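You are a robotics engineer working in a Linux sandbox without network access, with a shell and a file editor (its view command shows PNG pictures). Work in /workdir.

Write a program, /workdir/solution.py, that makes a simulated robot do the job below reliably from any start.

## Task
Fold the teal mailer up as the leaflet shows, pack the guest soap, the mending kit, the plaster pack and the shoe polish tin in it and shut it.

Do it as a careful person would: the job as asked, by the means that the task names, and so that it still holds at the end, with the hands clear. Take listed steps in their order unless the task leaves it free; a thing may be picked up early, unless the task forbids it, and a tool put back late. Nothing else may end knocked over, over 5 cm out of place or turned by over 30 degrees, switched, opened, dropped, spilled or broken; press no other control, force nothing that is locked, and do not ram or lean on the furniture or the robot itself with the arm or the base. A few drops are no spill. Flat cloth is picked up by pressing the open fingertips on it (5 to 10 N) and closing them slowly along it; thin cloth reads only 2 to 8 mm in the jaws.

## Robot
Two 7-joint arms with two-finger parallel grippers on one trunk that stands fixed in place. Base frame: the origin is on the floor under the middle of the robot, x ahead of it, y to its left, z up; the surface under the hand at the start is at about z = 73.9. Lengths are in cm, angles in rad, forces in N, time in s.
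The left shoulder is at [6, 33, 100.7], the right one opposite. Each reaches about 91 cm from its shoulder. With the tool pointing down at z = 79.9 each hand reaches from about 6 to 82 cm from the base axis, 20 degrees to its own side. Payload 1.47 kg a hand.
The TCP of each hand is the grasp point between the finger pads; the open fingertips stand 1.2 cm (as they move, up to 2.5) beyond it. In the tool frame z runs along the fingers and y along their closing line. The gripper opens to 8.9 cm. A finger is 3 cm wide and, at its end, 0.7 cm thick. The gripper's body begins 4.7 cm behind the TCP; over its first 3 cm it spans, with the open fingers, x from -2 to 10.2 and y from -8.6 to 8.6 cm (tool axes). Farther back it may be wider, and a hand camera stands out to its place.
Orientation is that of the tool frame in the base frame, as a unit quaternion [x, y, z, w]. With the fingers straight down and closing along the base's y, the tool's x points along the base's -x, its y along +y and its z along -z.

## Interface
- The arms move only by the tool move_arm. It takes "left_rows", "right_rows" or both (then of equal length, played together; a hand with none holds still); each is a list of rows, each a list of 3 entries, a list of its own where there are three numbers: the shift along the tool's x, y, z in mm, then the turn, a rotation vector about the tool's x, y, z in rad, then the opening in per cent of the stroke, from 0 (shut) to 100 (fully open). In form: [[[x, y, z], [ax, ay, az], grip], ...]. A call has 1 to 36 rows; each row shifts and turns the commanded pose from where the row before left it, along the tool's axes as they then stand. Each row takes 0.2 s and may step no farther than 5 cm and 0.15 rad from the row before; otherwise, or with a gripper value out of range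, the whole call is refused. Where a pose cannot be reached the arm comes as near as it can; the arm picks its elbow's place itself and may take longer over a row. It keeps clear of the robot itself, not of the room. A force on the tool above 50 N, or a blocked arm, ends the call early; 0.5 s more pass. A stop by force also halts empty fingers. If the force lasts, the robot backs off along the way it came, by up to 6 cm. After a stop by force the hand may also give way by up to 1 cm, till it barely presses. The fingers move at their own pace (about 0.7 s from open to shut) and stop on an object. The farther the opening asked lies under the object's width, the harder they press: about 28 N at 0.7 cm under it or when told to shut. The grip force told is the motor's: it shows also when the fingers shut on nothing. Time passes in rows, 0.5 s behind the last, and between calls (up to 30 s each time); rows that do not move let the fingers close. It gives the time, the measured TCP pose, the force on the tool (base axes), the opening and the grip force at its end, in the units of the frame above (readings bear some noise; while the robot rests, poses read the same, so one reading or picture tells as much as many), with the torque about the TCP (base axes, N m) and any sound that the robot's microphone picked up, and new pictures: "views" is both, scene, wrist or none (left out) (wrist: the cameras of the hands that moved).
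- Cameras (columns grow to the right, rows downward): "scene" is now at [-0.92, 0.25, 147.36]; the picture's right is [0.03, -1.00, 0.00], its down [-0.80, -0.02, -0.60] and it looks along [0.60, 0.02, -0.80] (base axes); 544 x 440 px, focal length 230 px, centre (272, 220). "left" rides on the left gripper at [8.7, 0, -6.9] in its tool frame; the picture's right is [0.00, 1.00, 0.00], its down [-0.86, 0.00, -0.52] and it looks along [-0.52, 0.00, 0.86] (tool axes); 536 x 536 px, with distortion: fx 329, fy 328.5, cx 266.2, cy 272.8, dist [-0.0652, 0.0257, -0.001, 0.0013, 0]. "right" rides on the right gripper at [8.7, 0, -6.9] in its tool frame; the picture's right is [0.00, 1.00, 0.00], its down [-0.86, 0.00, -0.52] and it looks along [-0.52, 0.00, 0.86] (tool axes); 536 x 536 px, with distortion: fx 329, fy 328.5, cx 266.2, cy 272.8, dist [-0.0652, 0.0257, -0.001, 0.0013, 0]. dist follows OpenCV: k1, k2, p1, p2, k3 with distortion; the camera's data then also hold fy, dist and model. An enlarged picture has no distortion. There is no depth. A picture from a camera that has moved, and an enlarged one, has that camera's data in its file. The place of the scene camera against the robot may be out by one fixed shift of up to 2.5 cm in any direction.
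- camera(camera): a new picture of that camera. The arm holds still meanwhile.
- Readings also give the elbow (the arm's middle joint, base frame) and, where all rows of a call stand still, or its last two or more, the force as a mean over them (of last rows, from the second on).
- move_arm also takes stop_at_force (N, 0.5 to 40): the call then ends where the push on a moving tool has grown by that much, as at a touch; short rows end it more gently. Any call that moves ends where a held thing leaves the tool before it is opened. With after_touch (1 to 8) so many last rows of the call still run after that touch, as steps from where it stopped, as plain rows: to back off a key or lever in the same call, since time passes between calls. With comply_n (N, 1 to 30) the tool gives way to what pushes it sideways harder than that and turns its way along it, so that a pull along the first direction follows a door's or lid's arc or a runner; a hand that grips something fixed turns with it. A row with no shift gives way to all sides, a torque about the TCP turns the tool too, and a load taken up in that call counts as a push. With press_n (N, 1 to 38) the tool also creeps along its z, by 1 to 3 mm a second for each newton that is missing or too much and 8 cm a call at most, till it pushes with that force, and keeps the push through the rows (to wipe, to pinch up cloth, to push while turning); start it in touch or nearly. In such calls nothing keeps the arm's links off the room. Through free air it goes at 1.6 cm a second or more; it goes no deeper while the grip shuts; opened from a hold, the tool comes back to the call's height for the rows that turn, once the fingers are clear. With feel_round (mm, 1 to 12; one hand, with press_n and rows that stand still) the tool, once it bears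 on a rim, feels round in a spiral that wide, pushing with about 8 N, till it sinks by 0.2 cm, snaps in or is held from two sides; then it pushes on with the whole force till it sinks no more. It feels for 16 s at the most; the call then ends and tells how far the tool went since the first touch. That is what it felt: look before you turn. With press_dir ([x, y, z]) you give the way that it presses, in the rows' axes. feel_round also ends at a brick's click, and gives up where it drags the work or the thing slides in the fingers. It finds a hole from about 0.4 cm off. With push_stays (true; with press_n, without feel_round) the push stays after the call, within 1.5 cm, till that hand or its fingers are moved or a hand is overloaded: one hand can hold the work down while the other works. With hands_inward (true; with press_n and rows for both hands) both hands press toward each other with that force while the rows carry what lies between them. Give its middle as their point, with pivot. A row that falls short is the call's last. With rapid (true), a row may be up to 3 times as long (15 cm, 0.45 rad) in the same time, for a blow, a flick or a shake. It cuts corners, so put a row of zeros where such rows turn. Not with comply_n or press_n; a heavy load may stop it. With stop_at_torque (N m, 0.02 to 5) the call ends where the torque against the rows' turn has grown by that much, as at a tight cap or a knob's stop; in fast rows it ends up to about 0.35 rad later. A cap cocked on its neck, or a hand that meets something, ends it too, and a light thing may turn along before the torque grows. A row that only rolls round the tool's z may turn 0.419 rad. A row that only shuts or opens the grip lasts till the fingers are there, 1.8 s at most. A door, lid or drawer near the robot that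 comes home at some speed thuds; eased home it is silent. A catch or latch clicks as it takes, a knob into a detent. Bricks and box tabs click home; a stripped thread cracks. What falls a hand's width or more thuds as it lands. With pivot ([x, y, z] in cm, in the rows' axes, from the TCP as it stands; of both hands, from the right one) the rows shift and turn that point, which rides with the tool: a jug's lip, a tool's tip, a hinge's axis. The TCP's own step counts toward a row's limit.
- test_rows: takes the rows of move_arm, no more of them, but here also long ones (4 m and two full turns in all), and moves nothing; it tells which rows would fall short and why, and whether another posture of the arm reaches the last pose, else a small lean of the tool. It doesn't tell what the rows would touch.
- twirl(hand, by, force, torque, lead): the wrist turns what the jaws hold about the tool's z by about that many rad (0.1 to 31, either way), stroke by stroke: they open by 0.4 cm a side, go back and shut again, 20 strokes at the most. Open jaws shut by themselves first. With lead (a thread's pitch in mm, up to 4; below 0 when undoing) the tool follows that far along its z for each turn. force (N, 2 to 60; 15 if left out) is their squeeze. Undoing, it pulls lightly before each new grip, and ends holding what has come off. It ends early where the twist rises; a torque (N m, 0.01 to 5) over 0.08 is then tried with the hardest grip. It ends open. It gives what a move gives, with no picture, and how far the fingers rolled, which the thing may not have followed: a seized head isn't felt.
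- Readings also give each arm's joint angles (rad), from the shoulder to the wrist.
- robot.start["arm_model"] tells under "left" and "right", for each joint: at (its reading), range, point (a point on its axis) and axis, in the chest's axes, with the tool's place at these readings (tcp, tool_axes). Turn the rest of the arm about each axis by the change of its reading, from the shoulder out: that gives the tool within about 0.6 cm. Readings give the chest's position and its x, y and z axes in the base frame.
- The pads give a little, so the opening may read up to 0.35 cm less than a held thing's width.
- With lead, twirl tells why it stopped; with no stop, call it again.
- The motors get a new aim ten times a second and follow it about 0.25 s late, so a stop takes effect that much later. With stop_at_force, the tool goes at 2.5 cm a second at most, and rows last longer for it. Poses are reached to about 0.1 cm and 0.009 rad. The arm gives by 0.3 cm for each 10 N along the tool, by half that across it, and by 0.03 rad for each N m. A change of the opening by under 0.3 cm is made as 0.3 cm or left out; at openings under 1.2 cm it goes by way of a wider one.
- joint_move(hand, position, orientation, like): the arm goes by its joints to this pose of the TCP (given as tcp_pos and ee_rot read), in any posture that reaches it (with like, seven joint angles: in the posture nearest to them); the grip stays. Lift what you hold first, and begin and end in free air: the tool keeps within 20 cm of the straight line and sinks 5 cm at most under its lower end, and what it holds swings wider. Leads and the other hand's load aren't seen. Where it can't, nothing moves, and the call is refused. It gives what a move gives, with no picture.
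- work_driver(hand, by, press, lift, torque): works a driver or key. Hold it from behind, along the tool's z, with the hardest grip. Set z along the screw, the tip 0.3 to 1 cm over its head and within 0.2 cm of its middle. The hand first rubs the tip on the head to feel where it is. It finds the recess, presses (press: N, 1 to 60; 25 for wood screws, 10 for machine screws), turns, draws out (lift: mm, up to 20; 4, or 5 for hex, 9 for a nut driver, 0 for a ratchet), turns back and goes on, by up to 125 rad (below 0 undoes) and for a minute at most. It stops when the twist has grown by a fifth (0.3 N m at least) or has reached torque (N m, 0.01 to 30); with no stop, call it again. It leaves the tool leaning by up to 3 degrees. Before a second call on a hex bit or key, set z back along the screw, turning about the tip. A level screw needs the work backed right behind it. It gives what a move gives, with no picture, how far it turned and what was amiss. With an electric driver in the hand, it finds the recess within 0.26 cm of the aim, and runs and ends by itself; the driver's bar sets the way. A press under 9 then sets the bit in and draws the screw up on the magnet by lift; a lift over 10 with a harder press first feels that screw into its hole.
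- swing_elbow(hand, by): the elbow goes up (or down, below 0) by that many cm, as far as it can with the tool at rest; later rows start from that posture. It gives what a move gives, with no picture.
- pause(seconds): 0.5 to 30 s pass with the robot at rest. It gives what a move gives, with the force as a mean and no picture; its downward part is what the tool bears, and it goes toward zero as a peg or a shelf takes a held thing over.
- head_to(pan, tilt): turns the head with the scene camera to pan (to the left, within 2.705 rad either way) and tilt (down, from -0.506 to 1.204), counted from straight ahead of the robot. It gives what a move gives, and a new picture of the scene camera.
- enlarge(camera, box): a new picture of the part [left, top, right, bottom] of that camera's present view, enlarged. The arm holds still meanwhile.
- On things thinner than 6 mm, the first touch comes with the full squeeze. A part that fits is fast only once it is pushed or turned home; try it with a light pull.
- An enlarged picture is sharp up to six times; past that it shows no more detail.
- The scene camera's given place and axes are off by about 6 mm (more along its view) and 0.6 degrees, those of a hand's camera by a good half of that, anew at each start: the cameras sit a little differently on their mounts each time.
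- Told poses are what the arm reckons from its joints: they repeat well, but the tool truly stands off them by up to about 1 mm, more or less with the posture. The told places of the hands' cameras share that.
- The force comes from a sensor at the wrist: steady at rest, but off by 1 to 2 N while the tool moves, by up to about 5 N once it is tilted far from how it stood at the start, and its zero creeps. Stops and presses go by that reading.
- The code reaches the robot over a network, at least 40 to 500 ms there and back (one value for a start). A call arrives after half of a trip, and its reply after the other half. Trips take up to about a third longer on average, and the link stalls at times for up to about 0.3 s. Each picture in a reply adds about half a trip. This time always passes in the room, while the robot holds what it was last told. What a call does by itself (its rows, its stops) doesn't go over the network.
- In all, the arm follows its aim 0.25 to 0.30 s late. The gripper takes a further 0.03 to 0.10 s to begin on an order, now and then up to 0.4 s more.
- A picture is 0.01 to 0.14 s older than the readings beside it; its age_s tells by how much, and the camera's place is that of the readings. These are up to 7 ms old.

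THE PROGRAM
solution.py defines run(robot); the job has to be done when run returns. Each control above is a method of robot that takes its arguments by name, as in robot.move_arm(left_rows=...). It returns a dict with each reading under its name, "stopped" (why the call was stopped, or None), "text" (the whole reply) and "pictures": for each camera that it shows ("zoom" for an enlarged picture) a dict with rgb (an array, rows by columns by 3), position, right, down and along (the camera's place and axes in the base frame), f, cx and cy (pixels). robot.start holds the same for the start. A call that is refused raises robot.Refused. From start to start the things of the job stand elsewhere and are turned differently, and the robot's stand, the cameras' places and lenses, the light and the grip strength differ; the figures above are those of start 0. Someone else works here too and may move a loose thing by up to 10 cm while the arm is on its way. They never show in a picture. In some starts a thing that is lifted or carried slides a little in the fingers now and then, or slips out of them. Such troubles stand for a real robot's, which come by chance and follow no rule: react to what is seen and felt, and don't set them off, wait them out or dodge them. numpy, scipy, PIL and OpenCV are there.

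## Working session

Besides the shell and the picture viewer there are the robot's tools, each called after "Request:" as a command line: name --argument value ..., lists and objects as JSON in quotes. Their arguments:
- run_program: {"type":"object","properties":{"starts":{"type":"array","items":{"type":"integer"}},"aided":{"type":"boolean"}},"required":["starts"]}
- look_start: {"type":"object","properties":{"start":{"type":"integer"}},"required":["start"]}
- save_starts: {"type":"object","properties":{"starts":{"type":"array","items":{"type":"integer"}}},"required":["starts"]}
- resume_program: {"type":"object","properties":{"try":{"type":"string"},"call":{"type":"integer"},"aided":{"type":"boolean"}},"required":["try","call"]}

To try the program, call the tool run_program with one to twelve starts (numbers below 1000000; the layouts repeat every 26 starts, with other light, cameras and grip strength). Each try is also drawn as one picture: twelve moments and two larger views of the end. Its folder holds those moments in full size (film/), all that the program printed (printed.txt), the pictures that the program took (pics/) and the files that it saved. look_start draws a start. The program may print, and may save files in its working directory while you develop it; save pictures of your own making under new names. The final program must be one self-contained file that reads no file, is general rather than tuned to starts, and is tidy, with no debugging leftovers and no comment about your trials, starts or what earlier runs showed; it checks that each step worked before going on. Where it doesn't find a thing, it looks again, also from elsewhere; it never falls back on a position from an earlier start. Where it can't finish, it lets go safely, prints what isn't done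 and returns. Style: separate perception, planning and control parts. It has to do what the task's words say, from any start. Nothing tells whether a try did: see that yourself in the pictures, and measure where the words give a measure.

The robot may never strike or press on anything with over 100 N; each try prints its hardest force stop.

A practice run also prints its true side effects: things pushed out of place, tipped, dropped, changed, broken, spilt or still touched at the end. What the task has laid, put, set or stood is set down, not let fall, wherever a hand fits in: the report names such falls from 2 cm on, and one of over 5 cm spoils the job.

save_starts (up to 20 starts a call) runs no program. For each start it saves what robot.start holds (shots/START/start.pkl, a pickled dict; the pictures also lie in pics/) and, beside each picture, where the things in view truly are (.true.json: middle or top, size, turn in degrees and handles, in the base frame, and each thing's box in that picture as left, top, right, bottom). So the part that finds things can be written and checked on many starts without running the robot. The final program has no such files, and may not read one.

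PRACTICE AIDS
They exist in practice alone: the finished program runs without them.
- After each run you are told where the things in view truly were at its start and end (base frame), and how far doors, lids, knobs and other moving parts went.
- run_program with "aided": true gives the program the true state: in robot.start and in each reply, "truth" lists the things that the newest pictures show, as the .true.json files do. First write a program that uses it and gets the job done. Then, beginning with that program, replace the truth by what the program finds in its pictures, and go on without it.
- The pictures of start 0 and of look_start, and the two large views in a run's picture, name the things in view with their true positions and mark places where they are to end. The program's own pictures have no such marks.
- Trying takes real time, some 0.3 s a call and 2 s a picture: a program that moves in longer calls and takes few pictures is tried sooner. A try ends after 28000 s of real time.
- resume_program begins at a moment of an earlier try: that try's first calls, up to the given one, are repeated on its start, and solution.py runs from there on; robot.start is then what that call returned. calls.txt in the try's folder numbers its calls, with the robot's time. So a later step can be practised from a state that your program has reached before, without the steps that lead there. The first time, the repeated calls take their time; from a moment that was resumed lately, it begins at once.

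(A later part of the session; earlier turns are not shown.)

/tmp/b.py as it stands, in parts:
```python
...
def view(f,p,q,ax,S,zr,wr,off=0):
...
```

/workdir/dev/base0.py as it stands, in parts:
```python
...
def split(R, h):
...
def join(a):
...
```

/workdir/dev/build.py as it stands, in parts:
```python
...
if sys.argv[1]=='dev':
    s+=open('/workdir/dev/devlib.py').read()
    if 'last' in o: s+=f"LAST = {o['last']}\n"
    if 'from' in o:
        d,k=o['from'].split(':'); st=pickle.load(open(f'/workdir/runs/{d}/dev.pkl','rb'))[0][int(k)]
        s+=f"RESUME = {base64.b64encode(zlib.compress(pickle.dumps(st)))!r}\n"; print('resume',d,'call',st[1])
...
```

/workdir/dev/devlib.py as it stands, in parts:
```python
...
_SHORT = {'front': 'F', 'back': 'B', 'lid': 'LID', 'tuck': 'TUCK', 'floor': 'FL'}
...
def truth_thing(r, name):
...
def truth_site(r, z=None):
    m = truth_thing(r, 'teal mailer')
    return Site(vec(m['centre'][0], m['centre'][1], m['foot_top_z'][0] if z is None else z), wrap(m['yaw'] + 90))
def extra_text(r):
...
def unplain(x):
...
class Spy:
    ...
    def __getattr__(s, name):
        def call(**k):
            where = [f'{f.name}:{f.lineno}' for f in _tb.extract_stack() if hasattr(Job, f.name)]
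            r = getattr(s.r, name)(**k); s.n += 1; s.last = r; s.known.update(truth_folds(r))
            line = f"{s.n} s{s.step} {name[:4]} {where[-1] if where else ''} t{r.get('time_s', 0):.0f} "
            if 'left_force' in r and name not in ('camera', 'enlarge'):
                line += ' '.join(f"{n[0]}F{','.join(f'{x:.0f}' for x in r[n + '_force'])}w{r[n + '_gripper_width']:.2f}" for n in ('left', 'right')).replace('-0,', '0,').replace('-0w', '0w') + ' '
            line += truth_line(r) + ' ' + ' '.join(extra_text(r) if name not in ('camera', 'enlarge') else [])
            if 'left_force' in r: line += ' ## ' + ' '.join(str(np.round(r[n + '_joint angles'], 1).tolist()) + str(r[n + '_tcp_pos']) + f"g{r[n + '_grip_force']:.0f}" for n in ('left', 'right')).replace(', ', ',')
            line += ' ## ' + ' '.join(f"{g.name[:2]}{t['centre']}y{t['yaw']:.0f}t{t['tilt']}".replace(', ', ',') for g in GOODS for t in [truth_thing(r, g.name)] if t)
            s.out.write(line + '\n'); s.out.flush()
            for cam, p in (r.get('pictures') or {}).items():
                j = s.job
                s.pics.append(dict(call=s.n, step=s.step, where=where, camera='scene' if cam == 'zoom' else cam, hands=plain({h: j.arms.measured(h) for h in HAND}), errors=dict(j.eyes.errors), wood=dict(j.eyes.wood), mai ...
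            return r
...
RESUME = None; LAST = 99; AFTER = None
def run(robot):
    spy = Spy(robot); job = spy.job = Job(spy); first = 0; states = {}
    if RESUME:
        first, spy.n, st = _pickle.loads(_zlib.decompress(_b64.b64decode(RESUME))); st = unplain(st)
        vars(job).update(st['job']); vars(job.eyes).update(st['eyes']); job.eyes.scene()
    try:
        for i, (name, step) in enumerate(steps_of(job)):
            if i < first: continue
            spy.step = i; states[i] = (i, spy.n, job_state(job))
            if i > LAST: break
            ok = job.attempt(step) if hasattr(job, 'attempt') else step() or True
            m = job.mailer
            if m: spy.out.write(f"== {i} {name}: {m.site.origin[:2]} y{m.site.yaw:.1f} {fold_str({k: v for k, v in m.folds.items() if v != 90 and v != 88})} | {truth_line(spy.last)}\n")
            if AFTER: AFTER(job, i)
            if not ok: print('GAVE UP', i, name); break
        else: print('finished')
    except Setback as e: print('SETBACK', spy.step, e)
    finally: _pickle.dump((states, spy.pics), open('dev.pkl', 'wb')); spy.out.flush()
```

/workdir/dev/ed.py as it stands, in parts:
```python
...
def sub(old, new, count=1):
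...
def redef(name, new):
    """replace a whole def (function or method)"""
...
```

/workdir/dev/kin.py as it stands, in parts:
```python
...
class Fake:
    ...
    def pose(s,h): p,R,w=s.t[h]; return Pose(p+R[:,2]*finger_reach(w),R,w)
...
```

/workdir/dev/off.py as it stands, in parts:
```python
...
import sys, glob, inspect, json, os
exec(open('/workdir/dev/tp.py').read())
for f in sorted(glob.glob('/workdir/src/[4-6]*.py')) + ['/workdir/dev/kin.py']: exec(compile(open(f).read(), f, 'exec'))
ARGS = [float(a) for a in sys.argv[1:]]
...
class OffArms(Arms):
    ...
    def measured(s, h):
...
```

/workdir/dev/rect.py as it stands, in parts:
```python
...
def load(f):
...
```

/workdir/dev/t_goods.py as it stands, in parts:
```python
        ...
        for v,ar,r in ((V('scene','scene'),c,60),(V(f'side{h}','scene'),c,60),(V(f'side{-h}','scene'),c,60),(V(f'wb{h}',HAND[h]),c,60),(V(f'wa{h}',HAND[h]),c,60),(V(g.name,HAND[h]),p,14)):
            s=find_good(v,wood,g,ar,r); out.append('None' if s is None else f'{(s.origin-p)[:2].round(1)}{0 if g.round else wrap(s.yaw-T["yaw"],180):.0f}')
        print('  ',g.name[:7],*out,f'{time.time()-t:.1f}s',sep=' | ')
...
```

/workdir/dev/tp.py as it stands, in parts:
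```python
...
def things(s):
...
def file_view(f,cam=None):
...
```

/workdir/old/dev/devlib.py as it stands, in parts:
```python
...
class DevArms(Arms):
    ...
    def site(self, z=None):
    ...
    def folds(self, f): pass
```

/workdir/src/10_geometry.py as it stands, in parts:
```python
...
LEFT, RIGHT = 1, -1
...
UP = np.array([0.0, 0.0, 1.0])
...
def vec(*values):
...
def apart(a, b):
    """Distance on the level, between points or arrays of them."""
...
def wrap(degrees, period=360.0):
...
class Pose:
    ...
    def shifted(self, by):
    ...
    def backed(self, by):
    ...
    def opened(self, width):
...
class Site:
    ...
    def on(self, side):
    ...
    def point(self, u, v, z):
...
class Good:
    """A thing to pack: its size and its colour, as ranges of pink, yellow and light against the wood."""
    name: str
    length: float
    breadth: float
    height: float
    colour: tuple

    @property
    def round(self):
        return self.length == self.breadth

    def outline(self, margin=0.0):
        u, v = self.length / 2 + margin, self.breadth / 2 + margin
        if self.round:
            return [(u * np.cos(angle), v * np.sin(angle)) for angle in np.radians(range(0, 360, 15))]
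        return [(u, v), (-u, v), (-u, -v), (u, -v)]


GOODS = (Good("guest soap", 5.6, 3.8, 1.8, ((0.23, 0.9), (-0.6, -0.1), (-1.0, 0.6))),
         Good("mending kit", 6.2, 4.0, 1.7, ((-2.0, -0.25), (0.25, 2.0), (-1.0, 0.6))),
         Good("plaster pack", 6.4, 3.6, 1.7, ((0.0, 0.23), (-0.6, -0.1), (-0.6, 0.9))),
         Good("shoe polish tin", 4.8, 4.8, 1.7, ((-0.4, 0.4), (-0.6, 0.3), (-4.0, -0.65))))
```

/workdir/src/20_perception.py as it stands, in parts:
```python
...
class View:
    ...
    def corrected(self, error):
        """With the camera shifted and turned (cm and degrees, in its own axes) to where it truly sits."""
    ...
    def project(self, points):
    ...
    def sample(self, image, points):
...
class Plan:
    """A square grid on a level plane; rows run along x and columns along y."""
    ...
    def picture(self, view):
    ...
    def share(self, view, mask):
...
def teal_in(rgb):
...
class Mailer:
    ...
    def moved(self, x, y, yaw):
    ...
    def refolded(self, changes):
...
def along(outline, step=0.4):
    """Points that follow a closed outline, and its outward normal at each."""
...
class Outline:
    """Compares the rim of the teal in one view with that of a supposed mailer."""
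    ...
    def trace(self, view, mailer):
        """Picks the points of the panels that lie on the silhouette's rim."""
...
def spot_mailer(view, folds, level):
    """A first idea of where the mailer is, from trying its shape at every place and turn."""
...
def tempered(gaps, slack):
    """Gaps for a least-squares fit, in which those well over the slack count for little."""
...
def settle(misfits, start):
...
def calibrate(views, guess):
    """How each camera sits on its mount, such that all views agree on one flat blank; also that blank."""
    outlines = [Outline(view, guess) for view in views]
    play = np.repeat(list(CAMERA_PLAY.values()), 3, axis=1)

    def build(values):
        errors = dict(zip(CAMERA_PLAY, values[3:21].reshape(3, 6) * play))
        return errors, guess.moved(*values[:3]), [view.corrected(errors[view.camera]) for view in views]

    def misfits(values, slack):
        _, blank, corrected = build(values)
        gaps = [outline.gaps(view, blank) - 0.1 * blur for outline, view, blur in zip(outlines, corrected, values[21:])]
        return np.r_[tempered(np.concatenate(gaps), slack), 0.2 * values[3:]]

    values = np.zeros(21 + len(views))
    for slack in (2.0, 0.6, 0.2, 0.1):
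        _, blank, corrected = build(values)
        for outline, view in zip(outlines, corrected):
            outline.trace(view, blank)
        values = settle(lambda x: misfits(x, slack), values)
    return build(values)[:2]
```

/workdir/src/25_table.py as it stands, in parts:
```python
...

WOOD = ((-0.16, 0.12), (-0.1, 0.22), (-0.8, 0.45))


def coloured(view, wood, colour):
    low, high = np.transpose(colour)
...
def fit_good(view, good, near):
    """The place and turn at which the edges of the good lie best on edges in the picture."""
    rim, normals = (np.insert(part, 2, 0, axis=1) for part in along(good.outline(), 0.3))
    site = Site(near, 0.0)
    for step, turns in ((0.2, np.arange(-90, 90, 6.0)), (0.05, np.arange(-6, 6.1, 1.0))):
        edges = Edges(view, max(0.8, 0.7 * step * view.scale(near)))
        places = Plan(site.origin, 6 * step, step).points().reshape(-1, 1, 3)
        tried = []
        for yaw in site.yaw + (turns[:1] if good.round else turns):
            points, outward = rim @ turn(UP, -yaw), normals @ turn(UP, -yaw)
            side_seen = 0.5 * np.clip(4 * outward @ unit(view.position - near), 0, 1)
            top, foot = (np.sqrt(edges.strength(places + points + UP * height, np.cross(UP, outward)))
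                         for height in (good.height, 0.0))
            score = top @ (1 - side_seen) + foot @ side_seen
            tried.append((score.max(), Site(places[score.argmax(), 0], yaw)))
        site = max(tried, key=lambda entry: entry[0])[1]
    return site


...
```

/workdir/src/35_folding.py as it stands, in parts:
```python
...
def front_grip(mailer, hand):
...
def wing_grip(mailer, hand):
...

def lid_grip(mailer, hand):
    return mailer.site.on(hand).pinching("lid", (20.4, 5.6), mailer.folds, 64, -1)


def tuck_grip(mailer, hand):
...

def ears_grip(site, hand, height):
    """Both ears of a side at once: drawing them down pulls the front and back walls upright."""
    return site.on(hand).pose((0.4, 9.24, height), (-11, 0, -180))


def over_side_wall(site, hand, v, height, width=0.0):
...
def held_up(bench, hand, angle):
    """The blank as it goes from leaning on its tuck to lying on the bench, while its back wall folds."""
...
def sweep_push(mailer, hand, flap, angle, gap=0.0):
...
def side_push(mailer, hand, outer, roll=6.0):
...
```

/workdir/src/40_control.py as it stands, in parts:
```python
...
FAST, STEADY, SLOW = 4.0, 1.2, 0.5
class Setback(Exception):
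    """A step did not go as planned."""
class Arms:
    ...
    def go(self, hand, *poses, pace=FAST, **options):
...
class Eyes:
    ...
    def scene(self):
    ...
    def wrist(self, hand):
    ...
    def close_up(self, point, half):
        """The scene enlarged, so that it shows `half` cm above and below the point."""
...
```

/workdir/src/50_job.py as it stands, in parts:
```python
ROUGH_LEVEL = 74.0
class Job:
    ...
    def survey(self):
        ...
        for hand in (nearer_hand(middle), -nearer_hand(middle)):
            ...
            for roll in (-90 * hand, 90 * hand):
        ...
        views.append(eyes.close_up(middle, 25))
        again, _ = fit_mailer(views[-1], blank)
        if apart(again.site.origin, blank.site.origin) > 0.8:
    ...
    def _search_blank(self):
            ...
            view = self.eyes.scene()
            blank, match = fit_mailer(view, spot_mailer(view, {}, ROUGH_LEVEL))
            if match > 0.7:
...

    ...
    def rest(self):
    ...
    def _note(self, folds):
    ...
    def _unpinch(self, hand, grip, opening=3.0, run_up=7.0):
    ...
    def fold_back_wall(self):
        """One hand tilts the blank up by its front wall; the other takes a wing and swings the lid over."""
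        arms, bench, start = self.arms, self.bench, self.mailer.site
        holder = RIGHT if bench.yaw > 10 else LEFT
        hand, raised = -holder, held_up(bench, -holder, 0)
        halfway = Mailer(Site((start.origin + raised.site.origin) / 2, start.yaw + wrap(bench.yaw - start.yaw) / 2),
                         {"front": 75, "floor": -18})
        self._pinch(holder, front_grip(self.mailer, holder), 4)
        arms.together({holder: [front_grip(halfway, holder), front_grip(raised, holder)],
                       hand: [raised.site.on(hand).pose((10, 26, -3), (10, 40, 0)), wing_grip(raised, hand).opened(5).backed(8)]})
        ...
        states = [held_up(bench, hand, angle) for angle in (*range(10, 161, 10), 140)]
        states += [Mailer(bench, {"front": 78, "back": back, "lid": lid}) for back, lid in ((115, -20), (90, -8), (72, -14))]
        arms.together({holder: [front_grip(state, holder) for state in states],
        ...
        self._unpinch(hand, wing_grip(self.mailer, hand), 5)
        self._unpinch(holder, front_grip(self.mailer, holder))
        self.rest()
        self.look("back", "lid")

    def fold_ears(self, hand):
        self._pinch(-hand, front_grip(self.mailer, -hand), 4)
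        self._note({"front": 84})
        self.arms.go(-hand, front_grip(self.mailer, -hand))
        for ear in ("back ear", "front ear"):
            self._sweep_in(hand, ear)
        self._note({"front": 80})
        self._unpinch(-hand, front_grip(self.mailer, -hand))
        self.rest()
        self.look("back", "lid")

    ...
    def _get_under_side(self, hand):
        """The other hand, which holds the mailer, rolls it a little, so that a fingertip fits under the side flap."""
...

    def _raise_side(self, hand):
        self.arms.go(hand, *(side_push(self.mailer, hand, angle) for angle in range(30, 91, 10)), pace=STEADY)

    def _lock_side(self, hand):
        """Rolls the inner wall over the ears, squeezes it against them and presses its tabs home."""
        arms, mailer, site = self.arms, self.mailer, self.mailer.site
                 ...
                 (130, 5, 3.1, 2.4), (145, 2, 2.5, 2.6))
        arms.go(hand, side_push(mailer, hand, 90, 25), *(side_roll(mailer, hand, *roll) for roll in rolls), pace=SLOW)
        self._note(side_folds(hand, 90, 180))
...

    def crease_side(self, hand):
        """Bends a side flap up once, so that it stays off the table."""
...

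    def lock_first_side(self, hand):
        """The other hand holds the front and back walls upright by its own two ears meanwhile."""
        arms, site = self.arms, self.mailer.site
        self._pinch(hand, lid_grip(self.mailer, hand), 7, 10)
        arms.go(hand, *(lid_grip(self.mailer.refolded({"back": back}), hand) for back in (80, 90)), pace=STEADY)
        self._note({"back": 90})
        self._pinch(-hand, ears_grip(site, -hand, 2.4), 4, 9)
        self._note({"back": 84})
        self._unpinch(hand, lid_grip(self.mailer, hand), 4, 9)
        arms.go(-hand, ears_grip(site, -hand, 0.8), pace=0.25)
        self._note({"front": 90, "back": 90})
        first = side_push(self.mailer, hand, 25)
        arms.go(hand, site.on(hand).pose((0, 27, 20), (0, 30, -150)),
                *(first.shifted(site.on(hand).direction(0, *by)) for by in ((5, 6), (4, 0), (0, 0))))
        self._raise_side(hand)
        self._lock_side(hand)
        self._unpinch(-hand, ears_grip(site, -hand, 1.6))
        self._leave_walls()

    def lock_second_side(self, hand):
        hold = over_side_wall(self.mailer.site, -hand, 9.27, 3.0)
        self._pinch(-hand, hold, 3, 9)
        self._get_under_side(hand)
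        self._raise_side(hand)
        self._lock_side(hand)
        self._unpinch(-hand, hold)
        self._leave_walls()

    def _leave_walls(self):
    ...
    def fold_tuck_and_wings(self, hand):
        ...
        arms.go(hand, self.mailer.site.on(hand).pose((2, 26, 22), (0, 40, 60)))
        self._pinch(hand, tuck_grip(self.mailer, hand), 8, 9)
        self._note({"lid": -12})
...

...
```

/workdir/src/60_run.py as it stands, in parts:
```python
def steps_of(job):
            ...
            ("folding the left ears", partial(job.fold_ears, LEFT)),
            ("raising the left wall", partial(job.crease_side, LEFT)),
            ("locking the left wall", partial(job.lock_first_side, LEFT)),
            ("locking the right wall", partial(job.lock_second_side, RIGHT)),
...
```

```bash
cd /workdir && cat > dev/pics.py <<'EOF'
"""exec: run_views(run) -> list of (meta, View) for the program's pictures"""
exec(open('/workdir/dev/tp.py').read())
for f in sorted(glob.glob('/workdir/src/[4-6]*.py')) + ['/workdir/dev/devlib.py']: exec(compile(open(f).read(), f, 'exec'))
np.set_printoptions(precision=2, suppress=True, linewidth=200)
def run_views(run):
    d = glob.glob(f'/workdir/runs/{run}*')[0]; metas = pickle.load(open(d + '/dev.pkl', 'rb'))[1]
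    files = [f for f in sorted(glob.glob(d + '/pics/*.png')) if not f.split('/')[-1].startswith('000')]
    return d, metas, files
def meta_view(m, f):
    v = replace(file_view(f), hands=unplain(m['hands'])); return v.corrected(m['errors'][v.camera])
EOF
python3 - <<'EOF'
exec(open('/workdir/dev/pics.py').read())
d,metas,files=run_views('033_start1')
print(len(metas),len(files)); print([(m['call'],m['camera']) for m in metas]); print([f.split('/')[-1] for f in files])
EOF
head -40 runs/033_start1/calls.txt | cut -c1-100
```

```text
22 22
[(4, 'scene'), (9, 'right'), (11, 'right'), (14, 'left'), (16, 'left'), (21, 'scene'), (22, 'scene'), (23, 'scene'), (24, 'scene'), (26, 'right'), (28, 'scene'), (29, 'scene'), (31, 'right'), (33, 'scene'), (34, 'scene'), (36, 'right'), (38, 'scene'), (39, 'scene'), (41, 'right'), (43, 'scene'), (44, 'scene'), (46, 'right')]
['005_scene.png', '011_right.png', '014_right.png', '018_left.png', '021_left.png', '027_zoom.png', '028_zoom.png', '029_zoom.png', '030_scene.png', '032_right.png', '035_zoom.png', '036_zoom.png', '038_right.png', '040_zoom.png', '041_zoom.png', '044_right.png', '046_zoom.png', '047_zoom.png', '049_right.png', '052_zoom.png', '053_zoom.png', '055_right.png']
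1 4.2 s joint_move
2 8.7 s joint_move
3 10.0 s move_arm
4 10.1 s camera
5 13.9 s move_arm
6 17.1 s move_arm
7 18.7 s move_arm
8 20.8 s move_arm
9 20.9 s camera
10 25.9 s move_arm
11 26.0 s camera
12 29.8 s move_arm
13 33.5 s move_arm
14 33.6 s camera
15 39.4 s move_arm
16 39.4 s camera
17 42.5 s move_arm
18 43.2 s move_arm
19 45.1 s joint_move
20 47.0 s joint_move
21 47.0 s enlarge
22 48.3 s enlarge
23 49.0 s enlarge
24 49.5 s camera
25 52.6 s move_arm
26 52.7 s camera
27 54.6 s move_arm
28 54.6 s enlarge
29 54.7 s enlarge
30 57.0 s move_arm
31 57.1 s camera
32 59.0 s move_arm
33 59.0 s enlarge
34 59.2 s enlarge
35 61.4 s move_arm
36 61.5 s camera
37 63.4 s move_arm
38 63.5 s enlarge
39 63.6 s enlarge
40 65.8 s move_arm
```

View /workdir/runs/033_start1/pics/032_right.png

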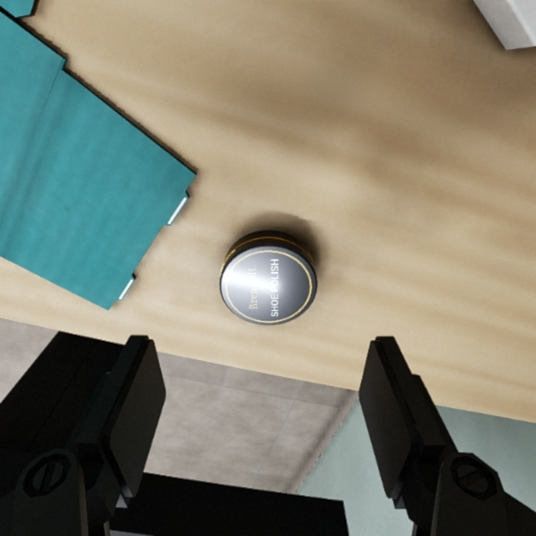

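```bash
cd /workdir && ls runs/033_start2 runs/033_start2/film; cat runs/033_start2/printed.txt | head; ls old/ex; grep -n "def back_wall" -A32 old/ex/lib.py | head -60
```

```text
runs/033_start2:
calls.txt
dev.pkl
film
film.png
pics
printed.txt
solution.py
trace.txt

runs/033_start2/film:
00_0s.png
01_17s.png
02_39s.png
03_57s.png
04_83s.png
05_105s.png
06_129s.png
07_154s.png
08_185s.png
09_223s.png
10_269s.png
11_304s.png
SETBACK 7 an arm stopped short: out of reach
e1.py
e2.py
e3.py
e4.py
e5.py
e6.py
e7.py
k.py
lib.py
s1.py
16:def back_wall(A, site, work):
17-    def wing(s, f, **k): return s.on(RIGHT).pinching(('wing', RIGHT), (17.6, 10.4), f, 88, -1, **k)
18-    f = {'front': 81}
19-    A.go(LEFT, grip(site, f, width=4, back=8), grip(site, f, width=4), grip(site, f), tag='pinchF')
20-    air = Site(vec(46, 0, site.origin[2] + 32.75 * np.sin(np.radians(38))), 0)
21-    def state(a):
22-        k = np.clip(a / 95, 0, 1)
23-        return (Site(air.origin + vec(k, k, np.clip((a - 15) / 80, 0, 1)) * (work.origin - air.origin), 0),
24-                {'front': np.interp(a, (0, 60), (68, 78)), 'floor': np.interp(a, (0, 70), (-38, 0)), 'back': a, 'lid': min(0, 100 - a), ('wing', RIGHT): np.interp(a, (0, 40, 110), (22, 0, -8))})
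25-    s, f = state(0)
26-    mid = Site((site.origin + air.origin) / 2, site.yaw / 2)
27-    A.together({LEFT: [grip(mid, {'front': 75, 'floor': -18}), grip(s, f)], RIGHT: [s.on(RIGHT).pose((10, 26, -3), (10, 40, 0)), wing(s, f, width=5, back=8)]}, tag='lift')
28-    A.go(RIGHT, wing(s, f, width=5), tag='atwing')
29-    A.go(RIGHT, wing(s, f, width=2), wing(s, f), wing(s, f), tag='pinchW')
30-    for angles in (range(10, 51, 10), range(60, 111, 10), (120, 130), (140, 150), (160,), (140, 120, 100)):
31-        A.together({LEFT: [grip(*state(a)) for a in angles], RIGHT: [wing(*state(a)) for a in angles]}, pace=2, tag=f'b{angles[-1]}')
32-    s, f = work, {'front': 78, 'back': 80}
33-    A.go(RIGHT, wing(s, {**f, 'lid': 15}), wing(s, f), tag='lid')
34-    A.go(RIGHT, wing(s, f, width=5), wing(s, f, width=5, back=7), tag='Roff')
35-    A.go(RIGHT, park(work, RIGHT), tag='end')
36-
37-def ears(A, site, h, f):
38-    S = site.on(h)
39-    for name, spot, aims in (('back ear', (7.6, 13.2), ((-15, -8, 50), (55, -15, 50), (165, -22, 40))), ('front ear', (-8.0, 13.2), ((-25, -8, 42), (90, 0, 42), (165, 12, 36)))):
40-        T = np.array(aims, float).T
41-        def at(a, **k): return S.against((name, h), spot, {**f, (name, h): a, 'back': np.interp(a, (0, 40, 90, 165), (70, 82, 76, 68))}, (np.interp(a, T[0], T[1]), np.interp(a, T[0], T[2]), -82), **k)
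42-        first = at(-10, gap=1.3).shifted(UP * 0.8)
43-        A.go(h, first.shifted(S.direction(0, 8, 8)), first.shifted(S.direction(0, 4, 1)), first)
44-        A.go(h, *[at(a) for a in (*range(-10, 171, 15), 176)], pace=STEADY, tag=name + '176')
45-        A.go(h, *[at(a) for a in (150, 120, 90, 70)], pace=2, tag='rel')
46-        f[name, h] = 88; A.folds(f)
47-        A.go(h, A.pose[h].shifted(S.direction(0, 6, 5)))
48-def flap(f, h, outer, roll): return {**f, ('outer', h): outer, ('top', h): roll / 2, ('inner', h): roll / 2}
```

```bash
cd /workdir
cat dev/t_goods.py; python3 - <<'EOF'
exec(open('/workdir/dev/ed.py').read())
sub('''    """A thing to pack: its size and its colour, as ranges of pink, yellow and light against the wood."""''',
    '''    """A thing to pack: its size and its colours, each as ranges of pink, yellow and light against the wood."""''')
sub("    colour: tuple\n","    colours: tuple\n")
sub('''GOODS = (Good("guest soap", 5.6, 3.8, 1.8, ((0.23, 0.9), (-0.6, -0.1), (-1.0, 0.6))),
         Good("mending kit", 6.2, 4.0, 1.7, ((-2.0, -0.25), (0.25, 2.0), (-1.0, 0.6))),
         Good("plaster pack", 6.4, 3.6, 1.7, ((0.0, 0.23), (-0.6, -0.1), (-0.6, 0.9))),
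         Good("shoe polish tin", 4.8, 4.8, 1.7, ((-0.4, 0.4), (-0.6, 0.3), (-4.0, -0.65))))
''','''WOOD = (-0.16, 0.12), (-0.1, 0.22), (-0.8, 0.45)
PINK = (0.23, 0.9), (-0.6, -0.1), (-1.0, 0.6)
YELLOW = (-2.0, -0.25), (0.25, 2.0), (-1.0, 0.6)
WHITE = (0.0, 0.23), (-0.6, -0.1), (-0.6, 0.9)
BLACK = (-0.4, 0.4), (-0.6, 0.3), (-4.0, -0.65)
GLARE = (0.0, 0.4), (-0.7, -0.1), (-1.0, 0.9)
SOAP = Good("guest soap", 5.6, 3.8, 1.8, (PINK,))
KIT = Good("mending kit", 6.2, 4.0, 1.7, (YELLOW,))
PLASTERS = Good("plaster pack", 6.4, 3.6, 1.7, (WHITE,))
TIN = Good("shoe polish tin", 4.8, 4.8, 1.7, (BLACK, GLARE))
GOODS = SOAP, KIT, PLASTERS, TIN
''')
sub('''WOOD = ((-0.16, 0.12), (-0.1, 0.22), (-0.8, 0.45))


''','')
redef('find_good','''
def patches(view, own, ground, around, radius):
    """The middles of the best few patches of a good's size that are ringed by ground, best first."""
    plan = Plan(around, radius + 6, 0.4)
    reach = np.linalg.norm(Plan(np.zeros(3), 6, plan.cell).points(), axis=-1)
    core, ring = ((part / part.sum()).astype(np.float32) for part in (reach < 2.3, (reach > 4.2) & (reach < 6)))
    points = plan.points()
    score = (cv2.filter2D(plan.share(view, own), -1, core - 2 * ring) * (apart(points, around) < radius)
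             * cv2.filter2D(plan.share(view, ground), -1, ring) ** 2)
    while score.max() > 0.25:
        best = points[np.unravel_index(score.argmax(), score.shape)]
        score[apart(points, best) < 4] = 0
        yield best


def find_good(view, wood, good, around, radius, alone=True):
    """The frame under a good that lies within the radius of a point, on open ground if alone; else None."""
    own = np.zeros(view.rgb.shape[:2], np.float32)
    ground = coloured(view, wood, WOOD) | teal_in(view.rgb) | (not alone)
    for colour in good.colours:
        own[coloured(view, wood, colour)] = 1
        for middle in patches(view, own, ground, around + UP * good.height * 0.7, radius):
            (site, sharpness), (_, rival) = (fit_good(view, shape, vec(*middle[:2], around[2]))
                                             for shape in (good, PLASTERS if good.round else TIN))
            inside, outside = (view.sample(own, [site.point(*point, good.height) for point in along(good.outline(margin))[0]])
                               for margin in (-0.6, 1.4))
            DBG.append((good.name[:4], round(sharpness/rival, 2), round(inside.mean(), 2), round(outside.mean(), 2)))
            if sharpness > rival and inside.mean() > 0.5 and outside.mean() < 0.3:
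                return site
    return None
DBG = []
''')
sub('''            score = top @ (1 - side_seen) + foot @ side_seen
''','''            score = (top @ (1 - side_seen) + foot @ side_seen) / len(rim)
''')
sub('''        site = max(tried, key=lambda entry: entry[0])[1]
    return site
''','''        sharpness, site = max(tried, key=lambda entry: entry[0])
    return site, sharpness
''')
sub('''    """The place and turn at which the edges of the good lie best on edges in the picture."""''','''    """The frame in which the edges of the good lie best on edges in the picture, and how sharp those are."""''')
EOF
cat > /tmp/t1.py <<'EOF'
exec(open('/workdir/dev/pics.py').read())
for run in ('033_start1','033_start2','033_start3'):
    d,metas,files=run_views(run); s=int(run.split('start')[1]); T=things(s)
    wood=metas[-1]['wood']; err=metas[-1]['errors']
    for m,f in list(zip(metas,files))[1:10]:
        m['errors']=err; v=meta_view(m,f); o=[]
        for g in GOODS:
            t=T[g.name]; c=vec(*t['centre'][:2],t['foot_top_z'][0]); px=v.project(c)
            if not (10<px[0]<v.rgb.shape[1]-10 and 10<px[1]<v.rgb.shape[0]-10): continue
            DBG.clear(); t0=time.time(); r=find_good(v,wood,g,c,42)
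            o.append((f"{g.name[:2]} "+('-' if r is None else f"{apart(r.origin,c):.1f}/{0 if g.round else wrap(r.yaw-t['yaw'],180):.0f}")+str([tuple(float(x) for x in np.round(np.float64(e[1:]),2)) for e in DBG])).replace(', ',','))
        print(run[-1],f.split('/')[-1][:-4],' '.join(o))
EOF
python3 /tmp/t1.py
```

```text
exec(open('/workdir/dev/tp.py').read()); tiles=[]
for d in sorted(glob.glob('/workdir/runs/*/cal.pkl')):
    L=pickle.load(open(d[:-7]+'log.pkl','rb')); E,o,yaw=pickle.load(open(d,'rb')); m=Site(o,yaw); c=m.point(5,0,0)
    def V(n,cam):
        H={h: Pose(vec(38, 42 * h, 102), attitude(0, 0, -90 * h)) for h in HAND}; v=View.of(cam,L[n],H)
        if cam!='scene':
            R=v.axes.T@np.array([[0,1,0],[-.855,0,-.518],[-.518,0,.855]]); w=0 if n[0]=='w' else 8.8
            H[LEFT if cam=='left' else RIGHT]=Pose(v.position-R@vec(8.7,0,-6.9-finger_reach(w)),R,w)
        return v.corrected(E[cam])
    W=[V(f'w{k}{h}',HAND[h]) for h in HAND for k in 'ab']+[V('scene','scene')]
    wood={k:wood_tone([v for v in W if v.camera==k],c) for k in E}; P=[]
    for g,h in zip(GOODS,(1,1,-1,-1)):
        T=L['truth'][g.name]; p=vec(*T['centre'][:2],o[2]); out=[]; t=time.time(); P.append(p)
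        for v,ar,r in ((V('scene','scene'),c,60),(V(f'side{h}','scene'),c,60),(V(f'side{-h}','scene'),c,60),(V(f'wb{h}',HAND[h]),c,60),(V(f'wa{h}',HAND[h]),c,60),(V(g.name,HAND[h]),p,14)):
            s=find_good(v,wood,g,ar,r); out.append('None' if s is None else f'{(s.origin-p)[:2].round(1)}{0 if g.round else wrap(s.yaw-T["yaw"],180):.0f}')
        print('  ',g.name[:7],*out,f'{time.time()-t:.1f}s',sep=' | ')
    T=map_table(W,wood,Mailer(m,{}),P); print(T.edge)
    im=T.plan.picture(V('scene','scene')); k=T.room>0; im[k]=im[k]//2+np.uint8([0,100,0]); tiles.append(im[::-1,::-1])
for v in (W[0],W[-1],V(g.name,'right')):
    im=v.rgb.copy(); k=v.hidden(); im[k]=im[k]//2+np.uint8([100,0,0]); tiles.append(cv2.resize(im,(321,321)))
sheet(tiles,3)
1 011_right pl 27.2/-26[(1.25,0.79,0.27)] sh 0.1/0[(1.52,0.97,0.02)]
1 014_right gu 0.5/-2[(1.15,1.0,0.01)] me -[(1.23,1.0,0.46)] sh 0.2/0[(1.14,0.99,0.14)]
1 018_left gu 0.3/-1[(1.14,1.0,0.06)] me 0.3/1[(1.19,1.0,0.09)]
1 021_left pl 0.2/0[(1.22,1.0,0.0)] sh -[(0.82,0.99,0.21)]
1 027_zoom me 0.4/0[(1.18,1.0,0.0)] sh 0.6/0[(1.28,0.77,0.0)]
1 028_zoom gu 0.5/0[(1.25,1.0,0.17)] me 0.4/0[(1.19,1.0,0.01)]
1 029_zoom pl 0.2/0[(1.8,0.99,0.11)] sh 0.3/0[(1.61,0.99,0.0)]
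1 030_scene gu 0.5/-1[(1.06,0.85,0.12)] me 1.1/-1[(1.01,1.0,0.0)] pl 0.2/1[(1.2,1.0,0.05)] sh 0.5/0[(1.28,1.0,0.0)]
1 032_right sh 0.2/0[(1.73,0.13,0.0),(1.73,1.0,0.0)]
2 011_right gu 0.3/-1[(1.24,1.0,0.2)] pl 30.9/-65[(1.22,0.88,0.29)] sh 0.5/0[(1.31,0.98,0.18)]
2 014_right gu 0.3/0[(1.38,1.0,0.02)] me 0.5/2[(1.17,1.0,0.12)]
2 018_left gu -[] me -[]
2 021_left pl 0.4/0[(1.34,0.99,0.18)] sh 0.3/0[(1.3,1.0,0.21)]
2 027_zoom gu 0.3/-1[(1.33,1.0,0.16)] pl 0.5/-1[(1.28,0.98,0.15)]
2 028_zoom gu 0.2/0[(1.31,1.0,0.14)] me 0.3/0[(1.15,1.0,0.0)]
2 029_zoom pl 0.5/-1[(1.43,1.0,0.0)] sh 0.5/0[(1.6,1.0,0.07)]
2 030_scene gu 0.1/8[(1.02,0.97,0.09)] me 0.3/1[(1.04,1.0,0.01)] pl 0.3/-1[(1.13,1.0,0.01)] sh 0.8/0[(1.18,1.0,0.0)]
2 032_left gu 0.2/-1[(1.14,1.0,0.0)]
3 006_scene gu 0.4/1[(1.1,1.0,0.0)] me 1.2/-1[(1.03,1.0,0.04)] pl 0.8/-1[(1.18,1.0,0.11)] sh 0.7/0[(1.2,0.98,0.03)]
3 007_scene gu 0.4/1[(1.08,1.0,0.0)] me 1.3/-2[(1.03,1.0,0.03)] pl 0.8/0[(1.18,1.0,0.12)] sh 0.7/0[(1.21,0.98,0.03)]
3 013_right pl 0.7/0[(1.33,1.0,0.19)] sh 0.6/0[(1.34,0.99,0.17)]
3 016_right gu -[] me 0.4/2[(1.18,1.0,0.11)]
3 020_left gu 0.4/2[(1.28,1.0,0.0)] me -[]
3 023_left pl -[] sh 0.7/0[(1.32,1.0,0.23)]
3 029_zoom gu 0.4/1[(1.22,1.0,0.24)] me -[(1.22,1.0,0.39)]
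3 030_zoom gu 0.4/0[(1.28,1.0,0.0)] me 0.5/1[(1.23,1.0,0.12)]
3 031_zoom pl 0.7/1[(1.42,0.97,0.06)] sh 0.7/0[(1.67,0.98,0.09)]
```

```bash
cd /workdir && python3 - <<'EOF'
exec(open('/workdir/dev/ed.py').read())
sub('''            DBG.append((good.name[:4], round(sharpness/rival, 2), round(inside.mean(), 2), round(outside.mean(), 2)))
''','')
sub("DBG = []\n","")
sub("if sharpness > rival and","if sharpness > 0.94 * rival and")
redef('fit_mailer','''
def fit_mailer(views, guess, creases=()):
    """Fits place, turn and the named creases to the views; also gives the share of the rim that they bear out."""
    outlines = [(Outline(view, guess), view) for view in views]

    def build(values):
        angles = {name: guess.folds.get(name, 0) + change * 8 for name, change in zip(creases, values[3:])}
        return guess.moved(values[0], values[1], values[2] * 4).refolded(angles)

    def misfits(values, slack):
        gaps = [outline.gaps(view, build(values)) for outline, view in outlines]
        return np.r_[tempered(np.concatenate(gaps), slack), 0.1 * values[3:]]

    values = np.zeros(3 + len(creases))
    for slack in (1.5, 0.5, 0.2, 0.1):
        for outline, view in outlines:
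            outline.trace(view, build(values))
        values = settle(partial(misfits, slack=slack), values)
    agreed = np.concatenate([outline.agrees(view, build(values)) for outline, view in outlines])
    return build(values), agreed.sum() / max(len(agreed), 60)
''')
redef('match','''
    def agrees(self, view, mailer):
        """For each point of the supposed rim, whether the picture bears it out."""
        self.trace(view, mailer)
        return np.abs(self.gaps(view, mailer)) < 0.15 + 1.5 / self.scale
''')
sub("values = settle(lambda x: misfits(x, slack), values)","values = settle(partial(misfits, slack=slack), values)")
sub("fit_mailer(views[-1], blank)","fit_mailer(views[-1:], blank)")
sub("fit_mailer(view, spot_mailer(view, {}, ROUGH_LEVEL))","fit_mailer([view], spot_mailer(view, {}, ROUGH_LEVEL))")
redef('look','''
    def look(self, *creases, hand=None):
        """Measures where the mailer is and how far these creases are folded, also from a hand if one is named."""
        views = [self.eyes.close_up(self.mailer.site.point(5, 0, 4), 23)] + ([self.eyes.wrist(hand)] if hand else [])
        seen, match = fit_mailer(views, self.mailer, creases)
        if match < 0.7:
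            spotted = spot_mailer(self.eyes.scene(), self.mailer.folds, self.edge.origin[2])
            views[0] = self.eyes.close_up(spotted.site.point(5, 0, 4), 23)
            seen, match = max((seen, match), fit_mailer(views, spotted, creases), key=lambda fit: fit[1])
        if match < 0.5:
            raise Setback("the mailer does not look as it should")
        self.mailer = seen
''')
redef('_pinch','''
    def _take(self, hand, grip_on, opening, run_up=7.0, creases=()):
        """Brings the open jaws before the card, looks whether it is still there and pinches it."""
        for _ in range(3):
            aimed = grip_on(self.mailer, hand)
            self.arms.go(hand, aimed.opened(opening).backed(run_up))
            self.look(*creases, hand=hand)
            grip = grip_on(self.mailer, hand)
            if np.linalg.norm(grip.tip - aimed.tip) < 2.5:
                return self._pinch(hand, grip, opening, run_up)
        raise Setback("the mailer does not keep its place")

    def _pinch(self, hand, grip, opening, run_up=7.0):
        self.arms.go(hand, grip.opened(opening).backed(run_up), grip.opened(opening), grip.opened(opening), grip, grip)
        if not 0.1 < self.arms.measured(hand).width < 1.6:
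            raise Setback("the jaws missed the card")
''')
sub('''        holder = RIGHT if bench.yaw > 10 else LEFT
        hand, raised = -holder, held_up(bench, -holder, 0)
''','''        holder = RIGHT if bench.yaw > 10 else LEFT
        self._take(holder, front_grip, 4)
        hand, start, raised = -holder, self.mailer.site, held_up(bench, -holder, 0)
''')
sub("arms, bench, start = self.arms, self.bench, self.mailer.site","arms, bench = self.arms, self.bench")
sub("        self._pinch(holder, front_grip(self.mailer, holder), 4)\n","")
sub("self._pinch(-hand, front_grip(self.mailer, -hand), 4)","self._take(-hand, front_grip, 4)",None)
sub("((115, -20), (90, -8), (72, -14))","((115, -20), (90, 0), (78, 12), (72, -4))")
redef('crease_side','')
redef('lid_grip','')
redef('ears_grip','''
def ears_grip(mailer, hand, height=2.4):
    """Both ears of a side at once: drawing them down pulls the front and back walls upright."""
    return mailer.site.on(hand).pose((0.4, 9.24, height), (-11, 0, -180))


def side_grip(mailer, hand):
    return over_side_wall(mailer.site, hand, 9.27, 3.0)
''')
redef('lock_first_side','''
    def lock_first_side(self, hand):
        """The other hand holds the front and back walls upright by its own two ears meanwhile."""
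        arms = self.arms
        arms.go(hand, self.mailer.site.on(hand).pose((8, 26, 16), (0, 50, 0), 5))
        self._take(hand, wing_grip, 5, 6, ("back", "lid"))
        self._note({"back": 90, "lid": -20})
        arms.go(hand, wing_grip(self.mailer.refolded({"back": 75, "lid": -12}), hand), wing_grip(self.mailer, hand), pace=STEADY)
        self._take(-hand, ears_grip, 4, 9)
        self._note({"back": 84, "lid": -14})
        self._unpinch(hand, wing_grip(self.mailer, hand), 4)
        arms.go(hand, self.mailer.site.on(hand).pose((2, 27, 16), (0, 35, -60)), self.mailer.site.on(hand).pose((0, 27, 14), (0, 35, -160)))
        self._get_under_side(hand)
        arms.go(-hand, ears_grip(self.mailer, -hand, 0.8), pace=0.25)
        self._note({"front": 90, "back": 90})
        self._lock_side(hand)
        self._unpinch(-hand, ears_grip(self.mailer, -hand, 1.6))
        self._leave_walls()
''')
redef('lock_second_side','''
    def lock_second_side(self, hand):
        self._take(-hand, side_grip, 3, 9)
        self._get_under_side(hand)
        self._lock_side(hand)
        self._unpinch(-hand, side_grip(self.mailer, -hand))
        self._leave_walls()
''')
redef('_raise_side','')
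sub('''        """Rolls the inner wall over the ears, squeezes it against them and presses its tabs home."""''','''        """Raises the side wall, rolls its inner half over the ears, squeezes it and presses its tabs home."""''')
sub('''        arms.go(hand, side_push(mailer, hand, 90, 25), *(''','''        arms.go(hand, *(side_push(mailer, hand, angle) for angle in range(30, 91, 10)), pace=STEADY)
        arms.go(hand, side_push(mailer, hand, 90, 25), *(''')
sub("self._pinch(hand, tuck_grip(self.mailer, hand), 8, 9)",'self._take(hand, tuck_grip, 6, 9, ("lid", "tuck"))')
sub('''            ("raising the left wall", partial(job.crease_side, LEFT)),\n''','')
redef('_sweep_in','''
    def _sweep_in(self, hand, flap, creases=()):
        """Folds an ear or wing right over, from where it springs back to square."""
        arms, away = self.arms, self.mailer.site.on(hand).direction
        arms.go(hand, sweep_push(self.mailer, hand, flap, -10, 1.3).shifted(away(0, 9, 8)))
        if creases:
            self.look(*creases, hand=hand)
        mailer, first = self.mailer, sweep_push(self.mailer, hand, flap, -10, 1.3).shifted(UP * 0.8)
        arms.go(hand, first.shifted(away(0, 4, 1)), first)
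        arms.go(hand, *(sweep_push(mailer, hand, flap, angle) for angle in (*range(-10, 171, 15), 177)), pace=STEADY)
        arms.go(hand, *(sweep_push(mailer, hand, flap, angle) for angle in (150, 120, 90, 70)), pace=2)
        self._note({(flap, hand): 88})
        arms.go(hand, arms.pose[hand].shifted(away(0, 6, 4)))
''')
sub('''        for ear in ("back ear", "front ear"):
            self._sweep_in(hand, ear)
        self._note({"front": 80})
        self._unpinch(-hand, front_grip(self.mailer, -hand))
        self.rest()
        self.look("back", "lid")''','''        self._sweep_in(hand, "back ear", ("back", "lid"))
        self._sweep_in(hand, "front ear")
        self._note({"front": 80})
        self._unpinch(-hand, front_grip(self.mailer, -hand))
        self.look("back", "lid", hand=hand)
        self.rest()
        self.look()''')
sub('''        self._unpinch(holder, front_grip(self.mailer, holder))
        self.rest()
        self.look("back", "lid")''','''        self._unpinch(holder, front_grip(self.mailer, holder))
        self.look("back", "lid", hand=hand)
        self.rest()
        self.look()''')
EOF
cat >> dev/devlib.py <<'EOF'
_fit_mailer = fit_mailer; SPY = None
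def fit_mailer(views, guess, creases=()):
    t = _time.time(); m, match = _fit_mailer(views, guess, creases)
    if SPY:
        t0 = truth_thing(SPY.last, 'teal mailer')
        off = f"d{m.site.origin[0] - t0['centre'][0]:.1f},{m.site.origin[1] - t0['centre'][1]:.1f},{wrap(m.site.yaw - t0['yaw'] - 90):.0f}" if t0 else f'{m.site.origin[:2]}y{m.site.yaw:.0f}'
        SPY.out.write(f"{SPY.n} s{SPY.step} fit{len(views)} m{match:.2f} {off} " + ' '.join(f"{_SHORT[c]}={m.folds[c]:.0f}({SPY.known.get(c, 0):.0f})" for c in creases) + f" {_time.time() - t:.1f}s\n")
    return m, match
EOF
sed -i 's/^def run(robot):$/def run(robot):\n    global SPY/; s/    spy = Spy(robot); job/    SPY = spy = Spy(robot); job/' dev/devlib.py
python3 dev/off.py 47 0 1 8; python3 dev/off.py 31 0 1 8
```

```text
bench [54.  0. 74.] 0.0
1 laying the blank ready 6s
2 folding the front wall 47s
  fold_front_w 230 hh2.6:body/body 
  fold_front_w 231 hh1.9:body/body 
  fold_front_w 232 hh2.8:body/body 
3 folding the back wall 87s
  fold_back_wa 248 r[ J1:0.01] 
  _pinch 131 r[ J1:0.03] 
  fold_back_wa 253 r[ J1:0.13] 
  _unpinch 136 r[ J1:0.05] 
  rest 112 r[ J1:0.08] 
4 folding the right ears 144s
  _sweep_in 282 r[ SING-0.15] 
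  _sweep_in 283 r[ SING-0.12] 
5 folding the left ears 212s
  _sweep_in 282 l[ SING-0.15] 
  _sweep_in 283 l[ SING-0.12] 
6 locking the left wall 279s
  lock_first_s 325 l[ J7:0.08] 
  _get_under_s 291 l[ J7:0.07] 
  lock_first_s 327  r.link/back earR:-0.1@0 r.link/front earR:-0.1@0
  _lock_side 307  l.link/outerL:0.2@1 l.link/topL:0.2@1
  _lock_side 307  l.link/innerL:0.1@2 l.link/topL:0.1@2
  _unpinch 136  r.link/front earR:-0.1@0
7 locking the right wall 359s
  _get_under_s 291 r[ J7:0.11] 
  _lock_side 307  r.link/outerR:0.2@1 r.link/topR:0.2@1
  _lock_side 307  r.link/innerR:0.1@2 r.link/topR:0.1@2
8 folding the tuck and the wings 418s
533s
bench [49.  0. 74.] 0.0
1 laying the blank ready 6s
2 folding the front wall 47s
  fold_front_w 226 l[ SING0.11] 
  fold_front_w 230 hh2.6:body/body 
  fold_front_w 231 hh1.9:body/body 
  fold_front_w 232 hh2.8:body/body 
  fold_front_w 234 l[ SING0.15] 
3 folding the back wall 86s
4 folding the right ears 143s
  _sweep_in 282 r[ SING-0.33] 
  _sweep_in 283 r[ SING-0.30] 
  _sweep_in 285 r[ SING0.15] 
  _sweep_in 281 r[ JUMP0.5] 
5 folding the left ears 210s
  _sweep_in 282 l[ SING-0.33] 
  _sweep_in 283 l[ SING-0.30] 
  _sweep_in 285 l[ SING0.14] 
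  _sweep_in 281 l[ JUMP0.5] 
6 locking the left wall 278s
  lock_first_s 325 l[ J7:0.03 JUMP0.6] 
  _get_under_s 291 l[ J7:0.05] 
  lock_first_s 327  r.link/back earR:-0.1@0 r.link/front earR:-0.1@0
  _lock_side 307  l.link/outerL:0.2@1 l.link/topL:0.2@1
  _lock_side 307  l.link/innerL:0.1@2 l.link/topL:0.1@2
  _unpinch 136  r.link/front earR:-0.1@0
7 locking the right wall 357s
  _get_under_s 291 r[ J7:0.11] 
  _lock_side 307  r.link/outerR:0.2@1 r.link/topR:0.2@1
  _lock_side 307  r.link/innerR:0.1@2 r.link/topR:0.1@2
8 folding the tuck and the wings 417s
532s
```

```bash
cd /workdir && python3 - <<'EOF'
exec(open('/workdir/dev/ed.py').read())
sub('''        arms.go(hand, self.mailer.site.on(hand).pose((2, 27, 16), (0, 35, -60)), self.mailer.site.on(hand).pose((0, 27, 14), (0, 35, -160)))''',
'''        arms.go(hand, *(self.mailer.site.on(hand).pose((1, 27, 16), (0, 35, heading)) for heading in (-60, -150)))''')
EOF
python3 dev/build.py dev
```

```text
1574 lines
```

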